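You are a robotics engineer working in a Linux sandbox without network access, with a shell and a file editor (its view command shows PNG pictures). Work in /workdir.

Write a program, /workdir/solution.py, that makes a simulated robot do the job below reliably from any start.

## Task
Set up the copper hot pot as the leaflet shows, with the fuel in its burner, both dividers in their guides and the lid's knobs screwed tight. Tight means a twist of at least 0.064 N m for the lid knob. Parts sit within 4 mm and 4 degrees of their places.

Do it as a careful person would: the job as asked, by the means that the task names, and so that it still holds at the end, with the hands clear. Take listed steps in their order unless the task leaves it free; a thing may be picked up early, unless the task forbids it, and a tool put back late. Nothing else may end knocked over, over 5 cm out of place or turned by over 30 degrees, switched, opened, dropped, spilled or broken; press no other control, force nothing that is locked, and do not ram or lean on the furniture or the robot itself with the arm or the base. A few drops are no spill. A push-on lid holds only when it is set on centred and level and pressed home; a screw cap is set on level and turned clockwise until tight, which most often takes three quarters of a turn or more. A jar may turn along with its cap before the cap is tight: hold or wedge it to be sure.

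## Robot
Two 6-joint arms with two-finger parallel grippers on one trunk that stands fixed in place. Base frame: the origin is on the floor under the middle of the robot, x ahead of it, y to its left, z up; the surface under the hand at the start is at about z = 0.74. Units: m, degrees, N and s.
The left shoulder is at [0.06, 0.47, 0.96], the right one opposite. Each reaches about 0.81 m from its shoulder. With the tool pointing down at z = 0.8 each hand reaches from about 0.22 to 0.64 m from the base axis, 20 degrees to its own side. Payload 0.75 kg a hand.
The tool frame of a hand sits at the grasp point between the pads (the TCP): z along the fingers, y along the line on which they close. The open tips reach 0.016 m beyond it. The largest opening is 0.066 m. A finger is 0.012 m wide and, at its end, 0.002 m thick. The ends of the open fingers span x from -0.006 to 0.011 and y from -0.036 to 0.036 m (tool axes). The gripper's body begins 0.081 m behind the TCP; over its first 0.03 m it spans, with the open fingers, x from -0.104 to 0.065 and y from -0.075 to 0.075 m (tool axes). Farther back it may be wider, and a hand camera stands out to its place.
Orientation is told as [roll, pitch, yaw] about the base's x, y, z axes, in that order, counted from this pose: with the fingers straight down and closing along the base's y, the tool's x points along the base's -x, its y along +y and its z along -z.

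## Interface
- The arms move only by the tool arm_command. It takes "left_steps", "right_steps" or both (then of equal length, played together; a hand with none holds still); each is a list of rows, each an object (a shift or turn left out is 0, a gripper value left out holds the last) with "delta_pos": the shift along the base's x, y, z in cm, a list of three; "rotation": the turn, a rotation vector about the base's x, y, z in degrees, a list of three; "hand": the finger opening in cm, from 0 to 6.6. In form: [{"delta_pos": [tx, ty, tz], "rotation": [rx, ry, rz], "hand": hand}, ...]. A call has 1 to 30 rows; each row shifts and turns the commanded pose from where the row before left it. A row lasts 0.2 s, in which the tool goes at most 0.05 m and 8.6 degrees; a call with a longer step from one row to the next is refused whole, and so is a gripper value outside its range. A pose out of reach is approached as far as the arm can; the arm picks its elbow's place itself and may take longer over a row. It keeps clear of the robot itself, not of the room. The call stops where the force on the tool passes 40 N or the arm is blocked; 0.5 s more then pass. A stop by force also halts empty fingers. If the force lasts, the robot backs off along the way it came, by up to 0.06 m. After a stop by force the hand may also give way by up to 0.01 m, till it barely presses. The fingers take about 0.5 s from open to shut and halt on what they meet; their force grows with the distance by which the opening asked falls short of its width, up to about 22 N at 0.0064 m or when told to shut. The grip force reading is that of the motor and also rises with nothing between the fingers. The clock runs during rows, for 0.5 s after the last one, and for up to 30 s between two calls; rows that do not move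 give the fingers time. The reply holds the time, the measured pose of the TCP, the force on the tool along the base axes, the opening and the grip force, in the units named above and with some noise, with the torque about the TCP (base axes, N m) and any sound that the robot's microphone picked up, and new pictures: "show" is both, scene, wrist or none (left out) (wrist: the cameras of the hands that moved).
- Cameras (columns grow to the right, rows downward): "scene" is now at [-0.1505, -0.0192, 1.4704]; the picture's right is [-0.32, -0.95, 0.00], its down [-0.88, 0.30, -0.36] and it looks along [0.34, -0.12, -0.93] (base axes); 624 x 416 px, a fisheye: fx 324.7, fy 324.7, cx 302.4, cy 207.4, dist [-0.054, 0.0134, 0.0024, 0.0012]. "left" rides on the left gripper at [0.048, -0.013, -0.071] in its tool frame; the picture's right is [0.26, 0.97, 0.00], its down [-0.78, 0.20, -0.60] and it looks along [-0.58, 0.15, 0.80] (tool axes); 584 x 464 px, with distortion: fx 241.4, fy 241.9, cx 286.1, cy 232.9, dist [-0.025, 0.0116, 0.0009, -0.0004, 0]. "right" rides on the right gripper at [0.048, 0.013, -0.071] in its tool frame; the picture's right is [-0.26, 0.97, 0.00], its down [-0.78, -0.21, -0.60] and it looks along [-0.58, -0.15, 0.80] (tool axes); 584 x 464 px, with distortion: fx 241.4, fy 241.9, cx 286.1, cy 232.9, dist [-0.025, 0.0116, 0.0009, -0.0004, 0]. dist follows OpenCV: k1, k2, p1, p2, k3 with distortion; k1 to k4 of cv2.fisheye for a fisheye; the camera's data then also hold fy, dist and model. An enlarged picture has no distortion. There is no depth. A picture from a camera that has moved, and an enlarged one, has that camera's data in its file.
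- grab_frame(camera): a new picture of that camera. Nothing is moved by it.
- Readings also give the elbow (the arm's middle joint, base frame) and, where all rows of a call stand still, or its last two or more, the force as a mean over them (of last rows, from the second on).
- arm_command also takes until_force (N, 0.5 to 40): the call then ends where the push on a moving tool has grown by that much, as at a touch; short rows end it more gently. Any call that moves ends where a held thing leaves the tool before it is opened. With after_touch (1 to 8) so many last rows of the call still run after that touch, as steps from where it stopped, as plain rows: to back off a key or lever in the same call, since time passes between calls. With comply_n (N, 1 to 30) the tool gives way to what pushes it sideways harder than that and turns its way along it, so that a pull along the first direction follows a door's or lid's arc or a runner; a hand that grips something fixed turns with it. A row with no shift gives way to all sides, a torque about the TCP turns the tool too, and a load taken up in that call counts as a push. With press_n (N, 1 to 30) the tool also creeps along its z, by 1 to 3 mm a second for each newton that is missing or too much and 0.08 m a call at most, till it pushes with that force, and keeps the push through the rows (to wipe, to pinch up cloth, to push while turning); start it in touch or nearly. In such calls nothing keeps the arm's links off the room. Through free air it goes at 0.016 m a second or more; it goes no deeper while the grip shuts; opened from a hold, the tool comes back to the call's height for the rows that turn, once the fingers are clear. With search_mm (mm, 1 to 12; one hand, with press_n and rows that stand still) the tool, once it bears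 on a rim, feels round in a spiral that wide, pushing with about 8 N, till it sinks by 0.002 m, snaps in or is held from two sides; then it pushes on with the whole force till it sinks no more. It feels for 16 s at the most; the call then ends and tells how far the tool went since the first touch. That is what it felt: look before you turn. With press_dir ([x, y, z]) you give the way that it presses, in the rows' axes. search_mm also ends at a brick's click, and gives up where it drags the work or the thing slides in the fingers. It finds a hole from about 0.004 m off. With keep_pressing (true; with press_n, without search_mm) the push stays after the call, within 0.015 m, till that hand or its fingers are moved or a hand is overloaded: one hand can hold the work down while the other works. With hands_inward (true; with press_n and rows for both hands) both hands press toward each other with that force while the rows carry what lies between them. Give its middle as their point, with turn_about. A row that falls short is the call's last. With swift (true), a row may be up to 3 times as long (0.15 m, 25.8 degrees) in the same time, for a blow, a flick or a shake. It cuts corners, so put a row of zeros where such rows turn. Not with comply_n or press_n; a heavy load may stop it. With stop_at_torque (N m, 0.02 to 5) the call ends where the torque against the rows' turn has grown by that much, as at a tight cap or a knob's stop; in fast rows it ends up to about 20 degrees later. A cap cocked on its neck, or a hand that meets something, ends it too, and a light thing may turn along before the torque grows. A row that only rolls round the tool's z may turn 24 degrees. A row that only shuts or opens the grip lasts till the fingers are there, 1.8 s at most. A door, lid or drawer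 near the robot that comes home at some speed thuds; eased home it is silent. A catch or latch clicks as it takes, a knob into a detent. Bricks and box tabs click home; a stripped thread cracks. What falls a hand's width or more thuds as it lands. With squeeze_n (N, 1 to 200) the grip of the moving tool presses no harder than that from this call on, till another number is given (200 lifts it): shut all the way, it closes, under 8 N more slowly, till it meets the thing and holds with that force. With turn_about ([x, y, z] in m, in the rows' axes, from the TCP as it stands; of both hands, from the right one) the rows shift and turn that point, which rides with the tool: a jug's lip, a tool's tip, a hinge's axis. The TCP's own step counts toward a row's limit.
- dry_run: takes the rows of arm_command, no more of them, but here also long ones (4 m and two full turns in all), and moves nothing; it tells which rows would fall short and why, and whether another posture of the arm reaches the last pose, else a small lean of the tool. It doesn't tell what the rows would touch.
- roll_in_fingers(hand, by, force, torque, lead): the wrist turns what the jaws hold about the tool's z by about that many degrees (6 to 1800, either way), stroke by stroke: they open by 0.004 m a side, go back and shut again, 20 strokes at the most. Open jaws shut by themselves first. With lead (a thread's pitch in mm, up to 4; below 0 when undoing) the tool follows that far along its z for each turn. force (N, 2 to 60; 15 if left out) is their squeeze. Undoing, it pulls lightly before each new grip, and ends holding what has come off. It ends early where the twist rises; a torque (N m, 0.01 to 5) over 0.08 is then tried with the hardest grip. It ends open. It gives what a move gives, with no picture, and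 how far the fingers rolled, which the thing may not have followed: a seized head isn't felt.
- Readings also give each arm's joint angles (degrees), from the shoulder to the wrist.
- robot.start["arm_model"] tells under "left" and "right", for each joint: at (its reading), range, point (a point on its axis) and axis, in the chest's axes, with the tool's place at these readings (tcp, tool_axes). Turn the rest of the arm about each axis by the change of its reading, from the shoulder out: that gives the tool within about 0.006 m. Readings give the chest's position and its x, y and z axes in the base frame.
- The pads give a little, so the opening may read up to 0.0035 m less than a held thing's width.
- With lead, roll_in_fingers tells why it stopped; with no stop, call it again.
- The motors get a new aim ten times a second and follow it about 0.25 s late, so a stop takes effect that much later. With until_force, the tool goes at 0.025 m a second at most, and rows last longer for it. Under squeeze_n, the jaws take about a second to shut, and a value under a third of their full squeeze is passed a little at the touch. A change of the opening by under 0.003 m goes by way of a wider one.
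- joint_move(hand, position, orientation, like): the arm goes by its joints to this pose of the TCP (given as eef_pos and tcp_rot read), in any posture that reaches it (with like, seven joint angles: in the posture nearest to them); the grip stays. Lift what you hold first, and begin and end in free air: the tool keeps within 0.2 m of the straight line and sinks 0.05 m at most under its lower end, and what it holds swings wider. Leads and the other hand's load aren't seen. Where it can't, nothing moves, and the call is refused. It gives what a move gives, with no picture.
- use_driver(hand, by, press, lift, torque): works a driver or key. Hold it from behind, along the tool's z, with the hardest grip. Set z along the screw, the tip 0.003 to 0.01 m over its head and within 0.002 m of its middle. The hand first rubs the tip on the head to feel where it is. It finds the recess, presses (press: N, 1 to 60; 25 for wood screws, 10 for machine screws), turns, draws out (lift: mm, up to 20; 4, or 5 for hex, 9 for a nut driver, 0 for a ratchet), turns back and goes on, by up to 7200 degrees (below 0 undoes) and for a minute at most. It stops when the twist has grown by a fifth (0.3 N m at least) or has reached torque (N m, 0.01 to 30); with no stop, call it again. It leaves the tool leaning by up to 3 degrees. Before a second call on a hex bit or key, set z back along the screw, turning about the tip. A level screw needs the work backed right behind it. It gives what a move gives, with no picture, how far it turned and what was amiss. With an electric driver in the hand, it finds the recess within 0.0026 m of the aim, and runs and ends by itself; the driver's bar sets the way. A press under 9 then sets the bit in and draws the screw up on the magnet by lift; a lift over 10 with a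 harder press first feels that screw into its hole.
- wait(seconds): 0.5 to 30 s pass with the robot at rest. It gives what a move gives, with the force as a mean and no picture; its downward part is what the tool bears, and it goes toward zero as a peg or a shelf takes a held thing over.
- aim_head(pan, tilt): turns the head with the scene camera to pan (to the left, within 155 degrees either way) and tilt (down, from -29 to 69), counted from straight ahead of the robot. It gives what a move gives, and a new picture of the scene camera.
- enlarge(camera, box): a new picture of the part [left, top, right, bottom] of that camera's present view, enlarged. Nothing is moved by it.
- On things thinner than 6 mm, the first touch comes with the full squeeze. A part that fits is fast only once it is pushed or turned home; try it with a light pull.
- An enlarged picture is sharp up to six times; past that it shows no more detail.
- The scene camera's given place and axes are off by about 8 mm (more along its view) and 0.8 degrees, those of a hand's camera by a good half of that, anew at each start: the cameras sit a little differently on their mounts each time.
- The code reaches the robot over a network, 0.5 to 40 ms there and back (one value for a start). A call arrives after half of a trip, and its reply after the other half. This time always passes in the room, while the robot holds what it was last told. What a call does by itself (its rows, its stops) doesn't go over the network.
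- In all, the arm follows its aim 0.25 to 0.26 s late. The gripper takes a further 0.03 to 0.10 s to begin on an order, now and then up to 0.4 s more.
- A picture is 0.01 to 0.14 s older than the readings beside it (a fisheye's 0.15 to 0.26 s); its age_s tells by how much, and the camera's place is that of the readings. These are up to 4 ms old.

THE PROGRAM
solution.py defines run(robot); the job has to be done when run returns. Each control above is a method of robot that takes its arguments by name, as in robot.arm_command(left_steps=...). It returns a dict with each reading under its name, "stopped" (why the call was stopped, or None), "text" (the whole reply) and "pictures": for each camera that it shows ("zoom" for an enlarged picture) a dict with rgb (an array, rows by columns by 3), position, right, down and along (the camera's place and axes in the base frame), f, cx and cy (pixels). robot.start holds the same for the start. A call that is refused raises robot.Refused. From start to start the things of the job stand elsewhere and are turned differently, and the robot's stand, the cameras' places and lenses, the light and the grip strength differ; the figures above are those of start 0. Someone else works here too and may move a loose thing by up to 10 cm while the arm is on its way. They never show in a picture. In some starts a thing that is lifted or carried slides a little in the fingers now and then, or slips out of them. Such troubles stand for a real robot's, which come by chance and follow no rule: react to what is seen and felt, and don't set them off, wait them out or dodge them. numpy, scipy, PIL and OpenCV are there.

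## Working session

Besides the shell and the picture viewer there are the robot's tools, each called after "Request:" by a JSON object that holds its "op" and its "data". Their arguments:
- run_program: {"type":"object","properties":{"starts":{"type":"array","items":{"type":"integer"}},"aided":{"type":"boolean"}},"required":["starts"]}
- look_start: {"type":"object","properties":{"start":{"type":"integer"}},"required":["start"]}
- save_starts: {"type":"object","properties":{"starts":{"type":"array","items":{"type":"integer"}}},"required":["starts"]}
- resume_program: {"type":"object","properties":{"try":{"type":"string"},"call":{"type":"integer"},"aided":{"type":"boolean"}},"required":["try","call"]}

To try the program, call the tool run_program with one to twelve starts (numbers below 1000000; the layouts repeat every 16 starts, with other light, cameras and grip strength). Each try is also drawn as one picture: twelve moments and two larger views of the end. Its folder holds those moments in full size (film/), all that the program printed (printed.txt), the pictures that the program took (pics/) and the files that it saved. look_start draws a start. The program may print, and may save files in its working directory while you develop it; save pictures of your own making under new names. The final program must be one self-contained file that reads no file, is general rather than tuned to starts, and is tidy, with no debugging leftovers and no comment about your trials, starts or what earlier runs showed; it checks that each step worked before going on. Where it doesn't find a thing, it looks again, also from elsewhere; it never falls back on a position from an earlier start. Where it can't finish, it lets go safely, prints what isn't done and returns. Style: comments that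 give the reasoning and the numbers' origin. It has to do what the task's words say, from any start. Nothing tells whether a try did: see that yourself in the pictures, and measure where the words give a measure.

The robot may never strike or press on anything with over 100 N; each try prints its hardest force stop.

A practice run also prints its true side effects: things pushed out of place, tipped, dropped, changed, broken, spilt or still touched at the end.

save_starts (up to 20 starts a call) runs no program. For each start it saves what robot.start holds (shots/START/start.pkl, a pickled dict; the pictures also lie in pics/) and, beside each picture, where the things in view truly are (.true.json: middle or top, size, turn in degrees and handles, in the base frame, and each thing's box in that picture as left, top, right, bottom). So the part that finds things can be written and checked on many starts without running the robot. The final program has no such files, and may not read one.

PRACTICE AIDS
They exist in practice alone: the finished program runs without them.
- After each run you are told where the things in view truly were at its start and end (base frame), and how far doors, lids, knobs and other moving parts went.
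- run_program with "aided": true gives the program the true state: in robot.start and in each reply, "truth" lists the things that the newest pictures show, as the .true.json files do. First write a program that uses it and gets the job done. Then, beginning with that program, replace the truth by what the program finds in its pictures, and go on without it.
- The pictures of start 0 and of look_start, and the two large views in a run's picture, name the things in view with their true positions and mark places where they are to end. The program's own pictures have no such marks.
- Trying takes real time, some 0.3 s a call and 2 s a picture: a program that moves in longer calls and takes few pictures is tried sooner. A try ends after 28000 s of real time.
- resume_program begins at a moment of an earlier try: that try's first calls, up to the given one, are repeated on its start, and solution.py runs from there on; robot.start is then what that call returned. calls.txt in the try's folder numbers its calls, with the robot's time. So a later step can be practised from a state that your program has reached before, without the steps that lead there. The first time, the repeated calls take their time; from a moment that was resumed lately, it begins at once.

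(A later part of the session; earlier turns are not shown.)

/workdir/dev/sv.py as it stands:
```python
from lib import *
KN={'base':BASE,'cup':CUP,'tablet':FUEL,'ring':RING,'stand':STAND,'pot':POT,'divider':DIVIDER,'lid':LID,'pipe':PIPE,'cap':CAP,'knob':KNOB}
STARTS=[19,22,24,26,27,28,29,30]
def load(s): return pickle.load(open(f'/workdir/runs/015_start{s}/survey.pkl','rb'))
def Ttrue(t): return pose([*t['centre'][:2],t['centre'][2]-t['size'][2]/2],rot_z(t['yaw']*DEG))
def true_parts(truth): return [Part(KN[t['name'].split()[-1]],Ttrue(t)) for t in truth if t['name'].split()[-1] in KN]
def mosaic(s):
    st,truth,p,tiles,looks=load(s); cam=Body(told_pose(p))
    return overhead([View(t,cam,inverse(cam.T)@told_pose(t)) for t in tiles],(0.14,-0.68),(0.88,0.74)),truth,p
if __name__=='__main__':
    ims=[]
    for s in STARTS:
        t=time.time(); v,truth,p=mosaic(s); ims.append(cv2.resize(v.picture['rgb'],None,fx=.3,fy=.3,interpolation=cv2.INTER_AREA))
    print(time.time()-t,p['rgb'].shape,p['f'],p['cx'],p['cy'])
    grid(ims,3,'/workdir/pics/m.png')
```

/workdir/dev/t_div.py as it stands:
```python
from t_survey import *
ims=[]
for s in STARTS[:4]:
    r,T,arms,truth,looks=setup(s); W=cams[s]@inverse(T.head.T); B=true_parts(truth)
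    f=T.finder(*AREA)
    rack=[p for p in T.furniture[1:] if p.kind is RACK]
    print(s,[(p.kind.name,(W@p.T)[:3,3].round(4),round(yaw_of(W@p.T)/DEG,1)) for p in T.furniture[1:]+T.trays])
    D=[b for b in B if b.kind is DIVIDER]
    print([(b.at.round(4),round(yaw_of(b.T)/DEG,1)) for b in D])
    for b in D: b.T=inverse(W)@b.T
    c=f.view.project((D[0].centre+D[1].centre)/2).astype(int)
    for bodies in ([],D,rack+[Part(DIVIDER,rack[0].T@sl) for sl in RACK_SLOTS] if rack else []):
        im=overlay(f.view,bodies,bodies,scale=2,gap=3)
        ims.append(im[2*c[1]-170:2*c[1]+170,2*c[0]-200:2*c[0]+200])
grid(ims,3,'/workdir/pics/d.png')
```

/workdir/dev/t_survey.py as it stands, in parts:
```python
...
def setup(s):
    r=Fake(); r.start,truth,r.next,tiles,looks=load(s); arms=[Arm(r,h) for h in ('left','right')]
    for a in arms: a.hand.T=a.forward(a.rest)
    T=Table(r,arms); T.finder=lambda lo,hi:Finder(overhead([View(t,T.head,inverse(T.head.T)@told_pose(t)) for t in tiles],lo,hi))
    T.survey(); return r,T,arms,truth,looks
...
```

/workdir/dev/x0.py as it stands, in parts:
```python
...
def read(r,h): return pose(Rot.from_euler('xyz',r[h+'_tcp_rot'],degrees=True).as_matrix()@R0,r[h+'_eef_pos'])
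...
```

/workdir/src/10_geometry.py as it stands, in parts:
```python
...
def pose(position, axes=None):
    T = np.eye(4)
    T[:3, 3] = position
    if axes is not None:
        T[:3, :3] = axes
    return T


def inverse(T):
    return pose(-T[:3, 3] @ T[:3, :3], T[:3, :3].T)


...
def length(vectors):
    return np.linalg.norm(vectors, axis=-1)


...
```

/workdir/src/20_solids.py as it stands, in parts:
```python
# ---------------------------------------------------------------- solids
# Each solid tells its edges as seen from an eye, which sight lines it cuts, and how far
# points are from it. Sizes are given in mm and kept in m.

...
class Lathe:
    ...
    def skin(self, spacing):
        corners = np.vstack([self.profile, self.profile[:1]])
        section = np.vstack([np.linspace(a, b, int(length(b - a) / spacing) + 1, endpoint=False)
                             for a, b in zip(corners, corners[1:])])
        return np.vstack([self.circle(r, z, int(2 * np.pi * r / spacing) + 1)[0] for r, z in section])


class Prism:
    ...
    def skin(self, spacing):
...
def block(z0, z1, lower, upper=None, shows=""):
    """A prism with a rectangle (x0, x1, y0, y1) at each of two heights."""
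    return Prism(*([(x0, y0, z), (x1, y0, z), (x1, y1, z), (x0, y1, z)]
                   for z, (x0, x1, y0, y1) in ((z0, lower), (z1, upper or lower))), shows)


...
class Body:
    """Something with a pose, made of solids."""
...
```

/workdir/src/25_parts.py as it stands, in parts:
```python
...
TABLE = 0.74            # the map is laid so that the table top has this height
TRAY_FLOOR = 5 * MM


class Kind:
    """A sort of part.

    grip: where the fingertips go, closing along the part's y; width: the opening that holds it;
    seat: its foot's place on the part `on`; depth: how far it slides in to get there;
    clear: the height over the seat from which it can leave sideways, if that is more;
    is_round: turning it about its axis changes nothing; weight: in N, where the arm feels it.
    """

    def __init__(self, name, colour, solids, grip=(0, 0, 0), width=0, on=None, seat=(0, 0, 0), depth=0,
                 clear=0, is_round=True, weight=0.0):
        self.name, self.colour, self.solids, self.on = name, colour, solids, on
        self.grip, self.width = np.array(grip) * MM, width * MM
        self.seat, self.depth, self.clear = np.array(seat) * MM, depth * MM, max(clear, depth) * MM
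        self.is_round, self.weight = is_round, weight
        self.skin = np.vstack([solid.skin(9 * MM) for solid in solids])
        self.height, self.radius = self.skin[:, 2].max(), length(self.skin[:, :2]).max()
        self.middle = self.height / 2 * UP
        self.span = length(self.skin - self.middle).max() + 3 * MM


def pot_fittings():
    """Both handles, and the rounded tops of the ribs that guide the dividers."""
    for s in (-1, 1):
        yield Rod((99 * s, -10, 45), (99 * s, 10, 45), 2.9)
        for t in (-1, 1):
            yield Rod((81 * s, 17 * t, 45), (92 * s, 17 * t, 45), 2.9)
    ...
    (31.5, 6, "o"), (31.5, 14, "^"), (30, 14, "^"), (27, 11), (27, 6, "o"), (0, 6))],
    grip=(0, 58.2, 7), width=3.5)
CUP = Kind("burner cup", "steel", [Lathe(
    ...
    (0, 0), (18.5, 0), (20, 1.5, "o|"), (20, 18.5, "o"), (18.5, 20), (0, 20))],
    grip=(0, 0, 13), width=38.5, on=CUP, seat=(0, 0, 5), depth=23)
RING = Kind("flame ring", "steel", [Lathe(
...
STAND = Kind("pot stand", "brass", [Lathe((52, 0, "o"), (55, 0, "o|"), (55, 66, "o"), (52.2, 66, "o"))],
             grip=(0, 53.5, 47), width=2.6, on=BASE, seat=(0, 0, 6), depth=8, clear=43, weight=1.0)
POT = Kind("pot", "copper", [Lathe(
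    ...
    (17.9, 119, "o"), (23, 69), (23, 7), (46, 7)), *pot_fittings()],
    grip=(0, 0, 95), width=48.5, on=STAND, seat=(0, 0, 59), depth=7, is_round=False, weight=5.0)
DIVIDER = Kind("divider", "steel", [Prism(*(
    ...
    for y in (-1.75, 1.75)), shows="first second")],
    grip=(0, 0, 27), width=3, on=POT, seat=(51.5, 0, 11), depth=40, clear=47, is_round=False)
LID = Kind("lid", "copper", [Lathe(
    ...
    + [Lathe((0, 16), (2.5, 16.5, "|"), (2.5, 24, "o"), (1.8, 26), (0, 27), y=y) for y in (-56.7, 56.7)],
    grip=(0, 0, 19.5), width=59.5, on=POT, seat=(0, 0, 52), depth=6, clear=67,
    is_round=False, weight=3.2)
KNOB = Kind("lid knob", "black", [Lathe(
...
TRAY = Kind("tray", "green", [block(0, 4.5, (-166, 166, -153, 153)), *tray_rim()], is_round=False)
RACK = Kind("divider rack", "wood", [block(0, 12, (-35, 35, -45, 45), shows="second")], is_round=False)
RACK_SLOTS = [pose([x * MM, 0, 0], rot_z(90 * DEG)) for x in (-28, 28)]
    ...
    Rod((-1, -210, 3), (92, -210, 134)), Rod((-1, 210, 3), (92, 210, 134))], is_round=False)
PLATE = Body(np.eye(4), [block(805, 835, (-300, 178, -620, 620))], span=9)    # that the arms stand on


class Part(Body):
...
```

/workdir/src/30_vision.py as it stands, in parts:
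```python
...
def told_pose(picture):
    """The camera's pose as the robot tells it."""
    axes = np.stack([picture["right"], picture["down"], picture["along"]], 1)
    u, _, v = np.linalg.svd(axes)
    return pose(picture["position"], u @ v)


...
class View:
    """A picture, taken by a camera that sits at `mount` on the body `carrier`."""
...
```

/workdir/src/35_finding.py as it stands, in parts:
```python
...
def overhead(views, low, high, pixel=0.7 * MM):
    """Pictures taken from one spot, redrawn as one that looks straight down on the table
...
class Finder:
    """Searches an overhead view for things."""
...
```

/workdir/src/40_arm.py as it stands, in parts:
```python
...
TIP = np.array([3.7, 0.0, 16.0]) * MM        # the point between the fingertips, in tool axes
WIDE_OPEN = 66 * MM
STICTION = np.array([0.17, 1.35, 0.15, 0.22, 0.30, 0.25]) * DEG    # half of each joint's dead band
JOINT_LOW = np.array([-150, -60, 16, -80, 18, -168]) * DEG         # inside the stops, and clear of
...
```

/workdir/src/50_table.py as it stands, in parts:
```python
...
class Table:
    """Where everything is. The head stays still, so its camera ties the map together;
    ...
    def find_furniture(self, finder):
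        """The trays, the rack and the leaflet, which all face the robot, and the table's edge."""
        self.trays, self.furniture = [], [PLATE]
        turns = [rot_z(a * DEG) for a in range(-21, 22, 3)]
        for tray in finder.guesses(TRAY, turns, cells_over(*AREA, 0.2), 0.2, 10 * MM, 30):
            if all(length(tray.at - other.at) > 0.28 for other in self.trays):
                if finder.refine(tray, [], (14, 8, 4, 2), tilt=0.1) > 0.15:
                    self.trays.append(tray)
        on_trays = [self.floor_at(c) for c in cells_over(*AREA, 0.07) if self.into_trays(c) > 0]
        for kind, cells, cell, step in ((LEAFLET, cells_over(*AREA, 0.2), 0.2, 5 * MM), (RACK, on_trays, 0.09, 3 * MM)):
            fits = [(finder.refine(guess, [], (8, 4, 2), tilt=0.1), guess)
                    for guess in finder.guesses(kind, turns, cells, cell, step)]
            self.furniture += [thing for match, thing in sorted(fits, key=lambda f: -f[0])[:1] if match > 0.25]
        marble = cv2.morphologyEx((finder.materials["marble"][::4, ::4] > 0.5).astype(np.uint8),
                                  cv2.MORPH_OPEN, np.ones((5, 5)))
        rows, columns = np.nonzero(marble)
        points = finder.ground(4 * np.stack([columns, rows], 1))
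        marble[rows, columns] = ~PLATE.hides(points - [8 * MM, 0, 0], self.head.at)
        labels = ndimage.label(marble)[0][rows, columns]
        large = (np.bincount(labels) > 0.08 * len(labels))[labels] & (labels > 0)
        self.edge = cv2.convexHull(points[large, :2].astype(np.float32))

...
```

View /workdir/pics/d.png

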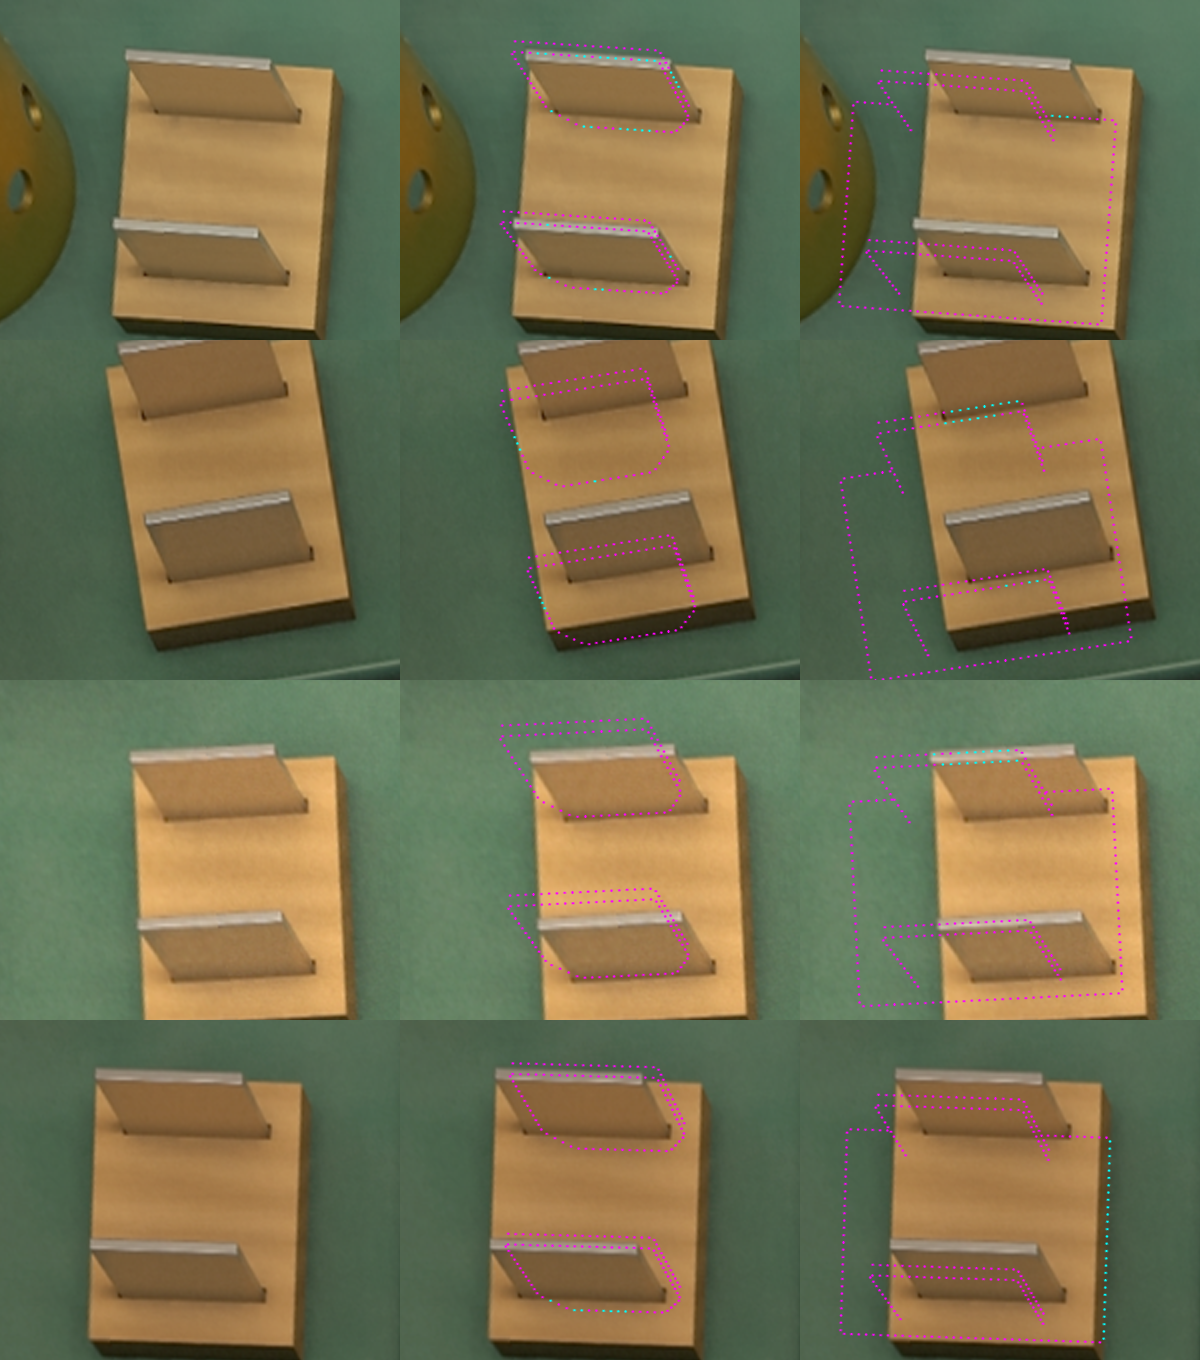

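```bash
cd /workdir; sed -i 's/block(0, 12, (-35, 35, -45, 45), shows="second")/block(0, 12, (-45, 45, -35, 35), shows="second")/' src/25_parts.py
python3 - <<'EOF'
import re
p='/workdir/src/50_table.py'; s=open(p).read()
s=s.replace("if all(length(tray.at - other.at) > 0.28 for other in self.trays):","if len(self.trays) < 2 and all(length(tray.at - other.at) > 0.3 for other in self.trays):")
open(p,'w').write(s)
p='/workdir/dev/t_survey.py'; s=open(p).read()
s=s.replace("T=Table(r,arms); T.finder=lambda lo,hi:Finder(overhead([View(t,T.head,inverse(T.head.T)@told_pose(t))","T=Table(r,arms); H=T.head.T.copy(); T.finder=lambda lo,hi:Finder(overhead([View(t,T.head,inverse(H)@told_pose(t))")
open(p,'w').write(s)
EOF
cd dev; (python3 t_div.py > /dev/null &  python3 t_survey.py 0 8; wait)
```

```text
19 lost [] 2 3 tilt 0.07 maxerr 1.7 edge 0.230 -0.56 0.64 33s
    0.72:2/2.5 0.73:2/0.2 0.72:3/0.1 0.74:1/0.5 0.68:1/0.4 0.75:6/3.4 0.79:2/0.5 0.77:7/0.6 0.74:3/0.4 0.75:2/0.3  8s
22 lost [] 2 3 tilt 0.20 maxerr 1.3 edge 0.273 -0.57 0.63 40s
    0.66:11/1.5 0.73:3/0.3 0.72:3/0.8 0.71:2/0.4 0.66:1/0.2 0.71:13/1.8 0.74:6/0.5 0.72:3/1.0 0.76:1/0.1 0.75:2/0.3  6s
24 lost [] 2 3 tilt 0.12 maxerr 1.7 edge 0.235 -0.51 0.69 29s
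    0.63:7/7.5 0.66:4/0.7 0.77:3/0.5 0.70:2/0.5 0.68:5/1.3 0.74:11/3.3 0.76:4/0.6 0.72:1/1.1 0.70:2/0.1 0.75:1/0.1  6s
26 lost [] 2 3 tilt 0.19 maxerr 1.9 edge 0.230 -0.56 0.64 27s
    0.59:6/2.9 0.64:1/0.2 0.65:1/1.0 0.62:3/0.6 0.56:1/0.1 0.73:8/4.8 0.84:5/0.6 0.76:2/0.2 0.77:0/0.2 0.76:2/0.4  7s
27 lost [] 2 3 tilt 0.21 maxerr 3.0 edge 0.281 -0.47 0.73 28s
    0.67:5/5.4 0.73:3/0.3 0.70:2/0.6 0.72:1/0.3 0.74:2/0.5 0.71:13/2.0 0.75:10/0.6 0.72:8/0.9 0.75:2/0.3 0.78:2/0.7  5s
28 lost [] 2 3 tilt 0.19 maxerr 1.3 edge 0.228 -0.47 0.72 36s
    0.63:7/3.5 0.65:3/0.4 0.70:3/0.6 0.67:2/0.5 0.61:2/0.6 0.62:13/3.6 0.73:12/2.3 0.75:5/3.6 0.72:2/0.2 0.80:2/0.4  6s
29 lost [] 2 3 tilt 0.14 maxerr 2.6 edge 0.278 -0.56 0.63 27s
    0.48:10/3.1 0.55:4/0.9 0.56:4/1.2 0.58:2/0.4 0.51:2/0.7 0.63:7/1.7 0.68:3/1.2 0.73:5/0.6 0.74:1/0.3 0.73:2/0.3  6s
30 lost [] 2 3 tilt 0.18 maxerr 1.5 edge 0.230 -0.51 0.69 24s
    0.60:10/2.0 0.65:2/0.6 0.70:2/1.2 0.61:2/0.5 0.60:1/0.5 0.65:4/2.1 0.74:4/0.2 0.73:4/0.7 0.70:1/0.3 0.73:1/0.2  5s
```

View /workdir/pics/d.png

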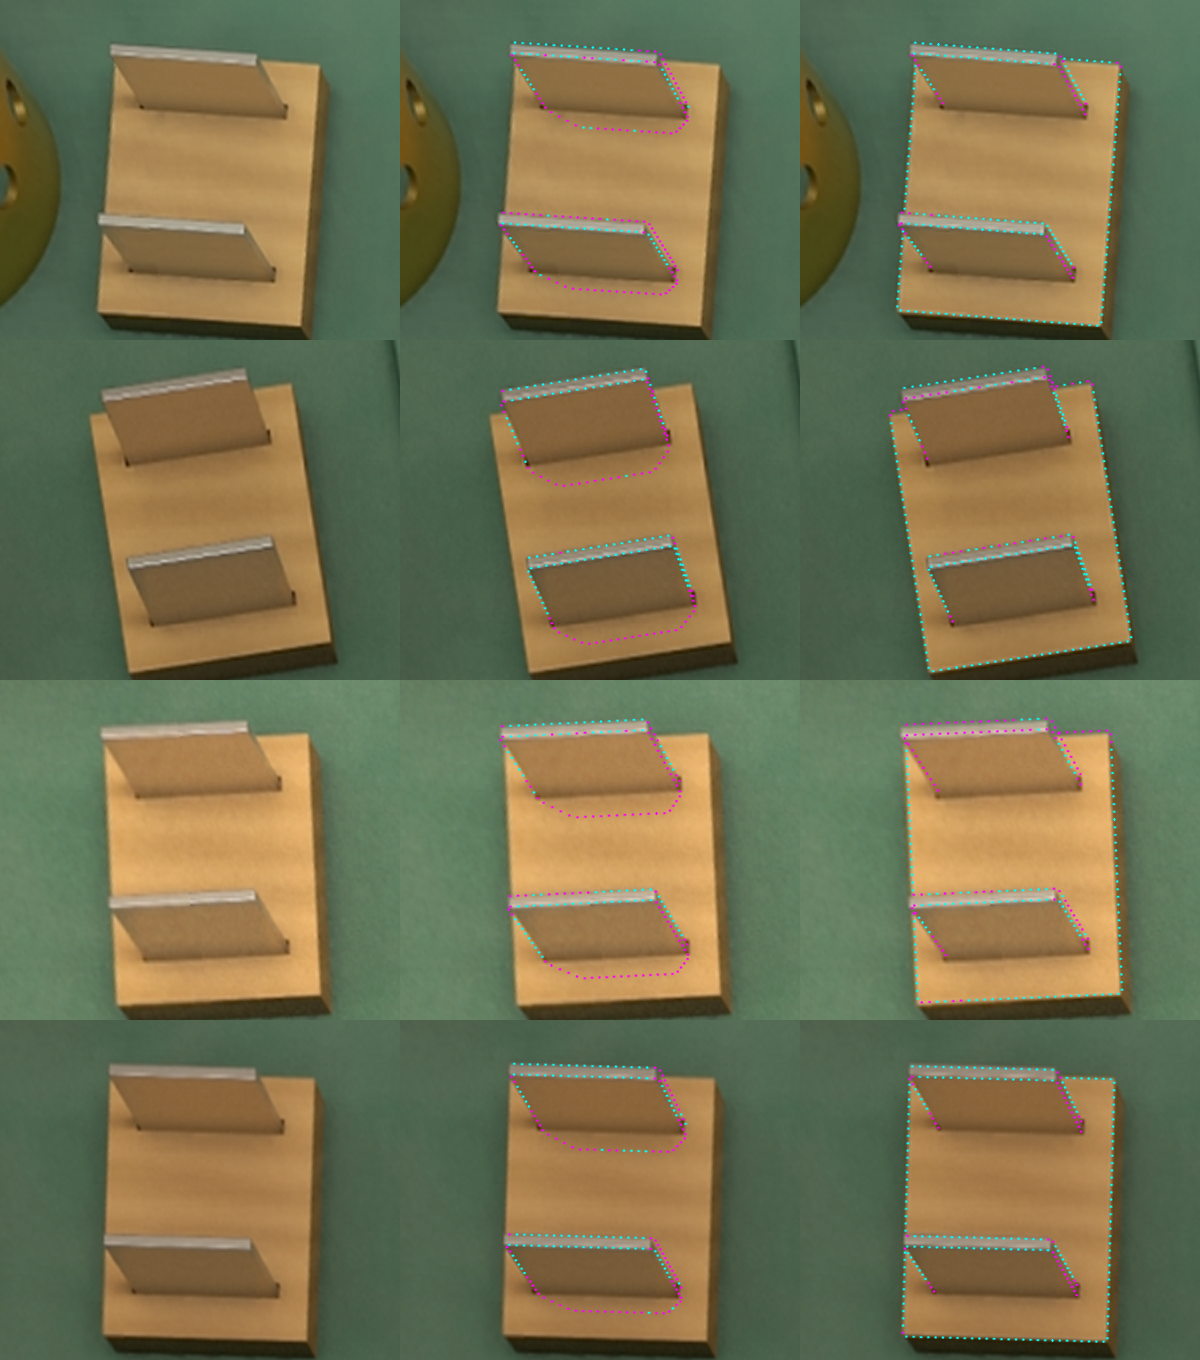

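```bash
cd /workdir
python3 - <<'EOF'
import re
p='/workdir/src/20_solids.py'; s=open(p).read()
# drop the distance methods
s=re.sub(r'\n    def distance\(self, points(, limit)?\):\n(?:        .*\n)+','',s)
s=s.replace('''# Each solid tells its edges as seen from an eye, which sight lines it cuts, and how far
# points are from it. Sizes are given in mm and kept in m.''','''# Each solid tells its edges as seen from an eye, which sight lines it cuts, and points all
# over its skin. Sizes are given in mm and kept in m.''')
open(p,'w').write(s)

p='/workdir/src/25_parts.py'; s=open(p).read()
s=s.replace('''PLATE = Body(np.eye(4), [block(805, 835, (-300, 178, -620, 620))], span=9)    # that the arms stand on
''','')
s+='''

PLATE = Part(Kind("front of the plate that the arms stand on", "black", [block(0, 30, (-88, 0, -620, 620))]),
             pose([0.178, 0, 0.805]))
'''
s=s.replace('''    clear: the height over the seat from which it can leave sideways, if that is more;
    is_round: turning it about its axis changes nothing; weight: in N, where the arm feels it.
''','''    drop: how far over its seat it is let go, where the fingers cannot follow it;
    lean: how far the fingers may lean from its axis, in degrees;
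    is_round: turning it about its axis changes nothing; weight: in N, where the arm feels it.
''')
s=s.replace("clear=0, is_round=True, weight=0.0):","drop=0, lean=50, is_round=True, weight=0.0):")
s=s.replace("self.seat, self.depth, self.clear = np.array(seat) * MM, depth * MM, max(clear, depth) * MM","self.seat, self.depth, self.drop = np.array(seat) * MM, depth * MM, drop * MM")
s=s.replace("self.is_round, self.weight = is_round, weight","self.lean, self.is_round, self.weight = lean, is_round, weight\n        self.opening = min(self.width + 13 * MM, WIDE_OPEN)")
s=s.replace('''+ 3 * MM


def pot_f''','''+ 3 * MM

    @functools.cached_property
    def fine_skin(self):
        return np.vstack([solid.skin(2 * MM) for solid in self.solids])


def pot_f''')
s=s.replace("TRAY_FLOOR = 5 * MM\n","TRAY_FLOOR = 5 * MM\nWIDE_OPEN = 66 * MM\n")
s=s.replace("grip=(0, 58.2, 7), width=3.5)","grip=(0, 58.2, 7), width=3.5, weight=9.0)")
s=s.replace("depth=23)","depth=23, drop=11.5)").replace("depth=8, clear=43, weight=1.0","depth=8, lean=10, weight=1.0")
s=s.replace("depth=7, is_round=False, weight=5.0","depth=7, lean=20, is_round=False, weight=5.0").replace("depth=40, clear=47,","depth=40,").replace("depth=6, clear=67,\n    is_round","depth=6, is_round")
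open(p,'w').write(s)
p='/workdir/src/40_arm.py'; s=open(p).read()
s=s.replace("WIDE_OPEN = 66 * MM\n","")
open(p,'w').write(s)
EOF
grep -n "distance\|clear=" src/*.py; cat truthtab.py; ls shots | head -30; python3 -c "import numpy,scipy,cv2,sys;print(numpy.__version__,scipy.__version__,cv2.__version__,sys.version)"; tail -20 src/20_solids.py
```

```text
src/20_solids.py:7:GRAZE = 0.4 * MM    # a sight line that leaves a solid within this distance only starts on it
import json,collections
T=collections.defaultdict(list)
for s in range(16):
    seen={}
    for c in ['scene','left','right']:
        d=json.load(open(f'shots/{s}/pics/000_{c}.true.json'))
        for t in d['things']:
            seen[(t['name'],tuple(t['centre']))]=t
    for (n,c),t in seen.items(): T[n].append((s,t))
for n,l in T.items():
    print(n, set(tuple(t['size']) for s,t in l))
    print('   ','; '.join(f"{s}:{t['centre'][0]:.3f},{t['centre'][1]:.3f},z{t['foot_top_z'][0]:.3f},{t['yaw']:.0f}"+(f",tilt{t['tilt']}" if t['tilt'] else '') for s,t in l))
0
1
10
11
12
13
14
15
2
3
4
5
6
7
8
9
2.3.5 1.16.1 4.12.0 3.13.15 (main, Aug  5 2026, 12:25:43) [GCC 15.3.0]
        self.T, self.solids = T, solids
        self.middle, self.span = np.array(middle, float), span    # a ball that holds it all

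    @property
    def at(self):
        return self.T[:3, 3]

    @property
    def centre(self):
        return apply(self.T, self.middle)

    def hides(self, points, eye):
        hidden = np.zeros(len(points), bool)
        ahead = self.centre - eye
        near = ahead @ ahead - (unit(points - eye) @ ahead) ** 2 < self.span ** 2
        if near.any():
            back = inverse(self.T)
            points, eye = apply(back, points[near]), apply(back, eye)
            hidden[near] = np.any([solid.hides(points, eye) for solid in self.solids], 0)
        return hidden
```

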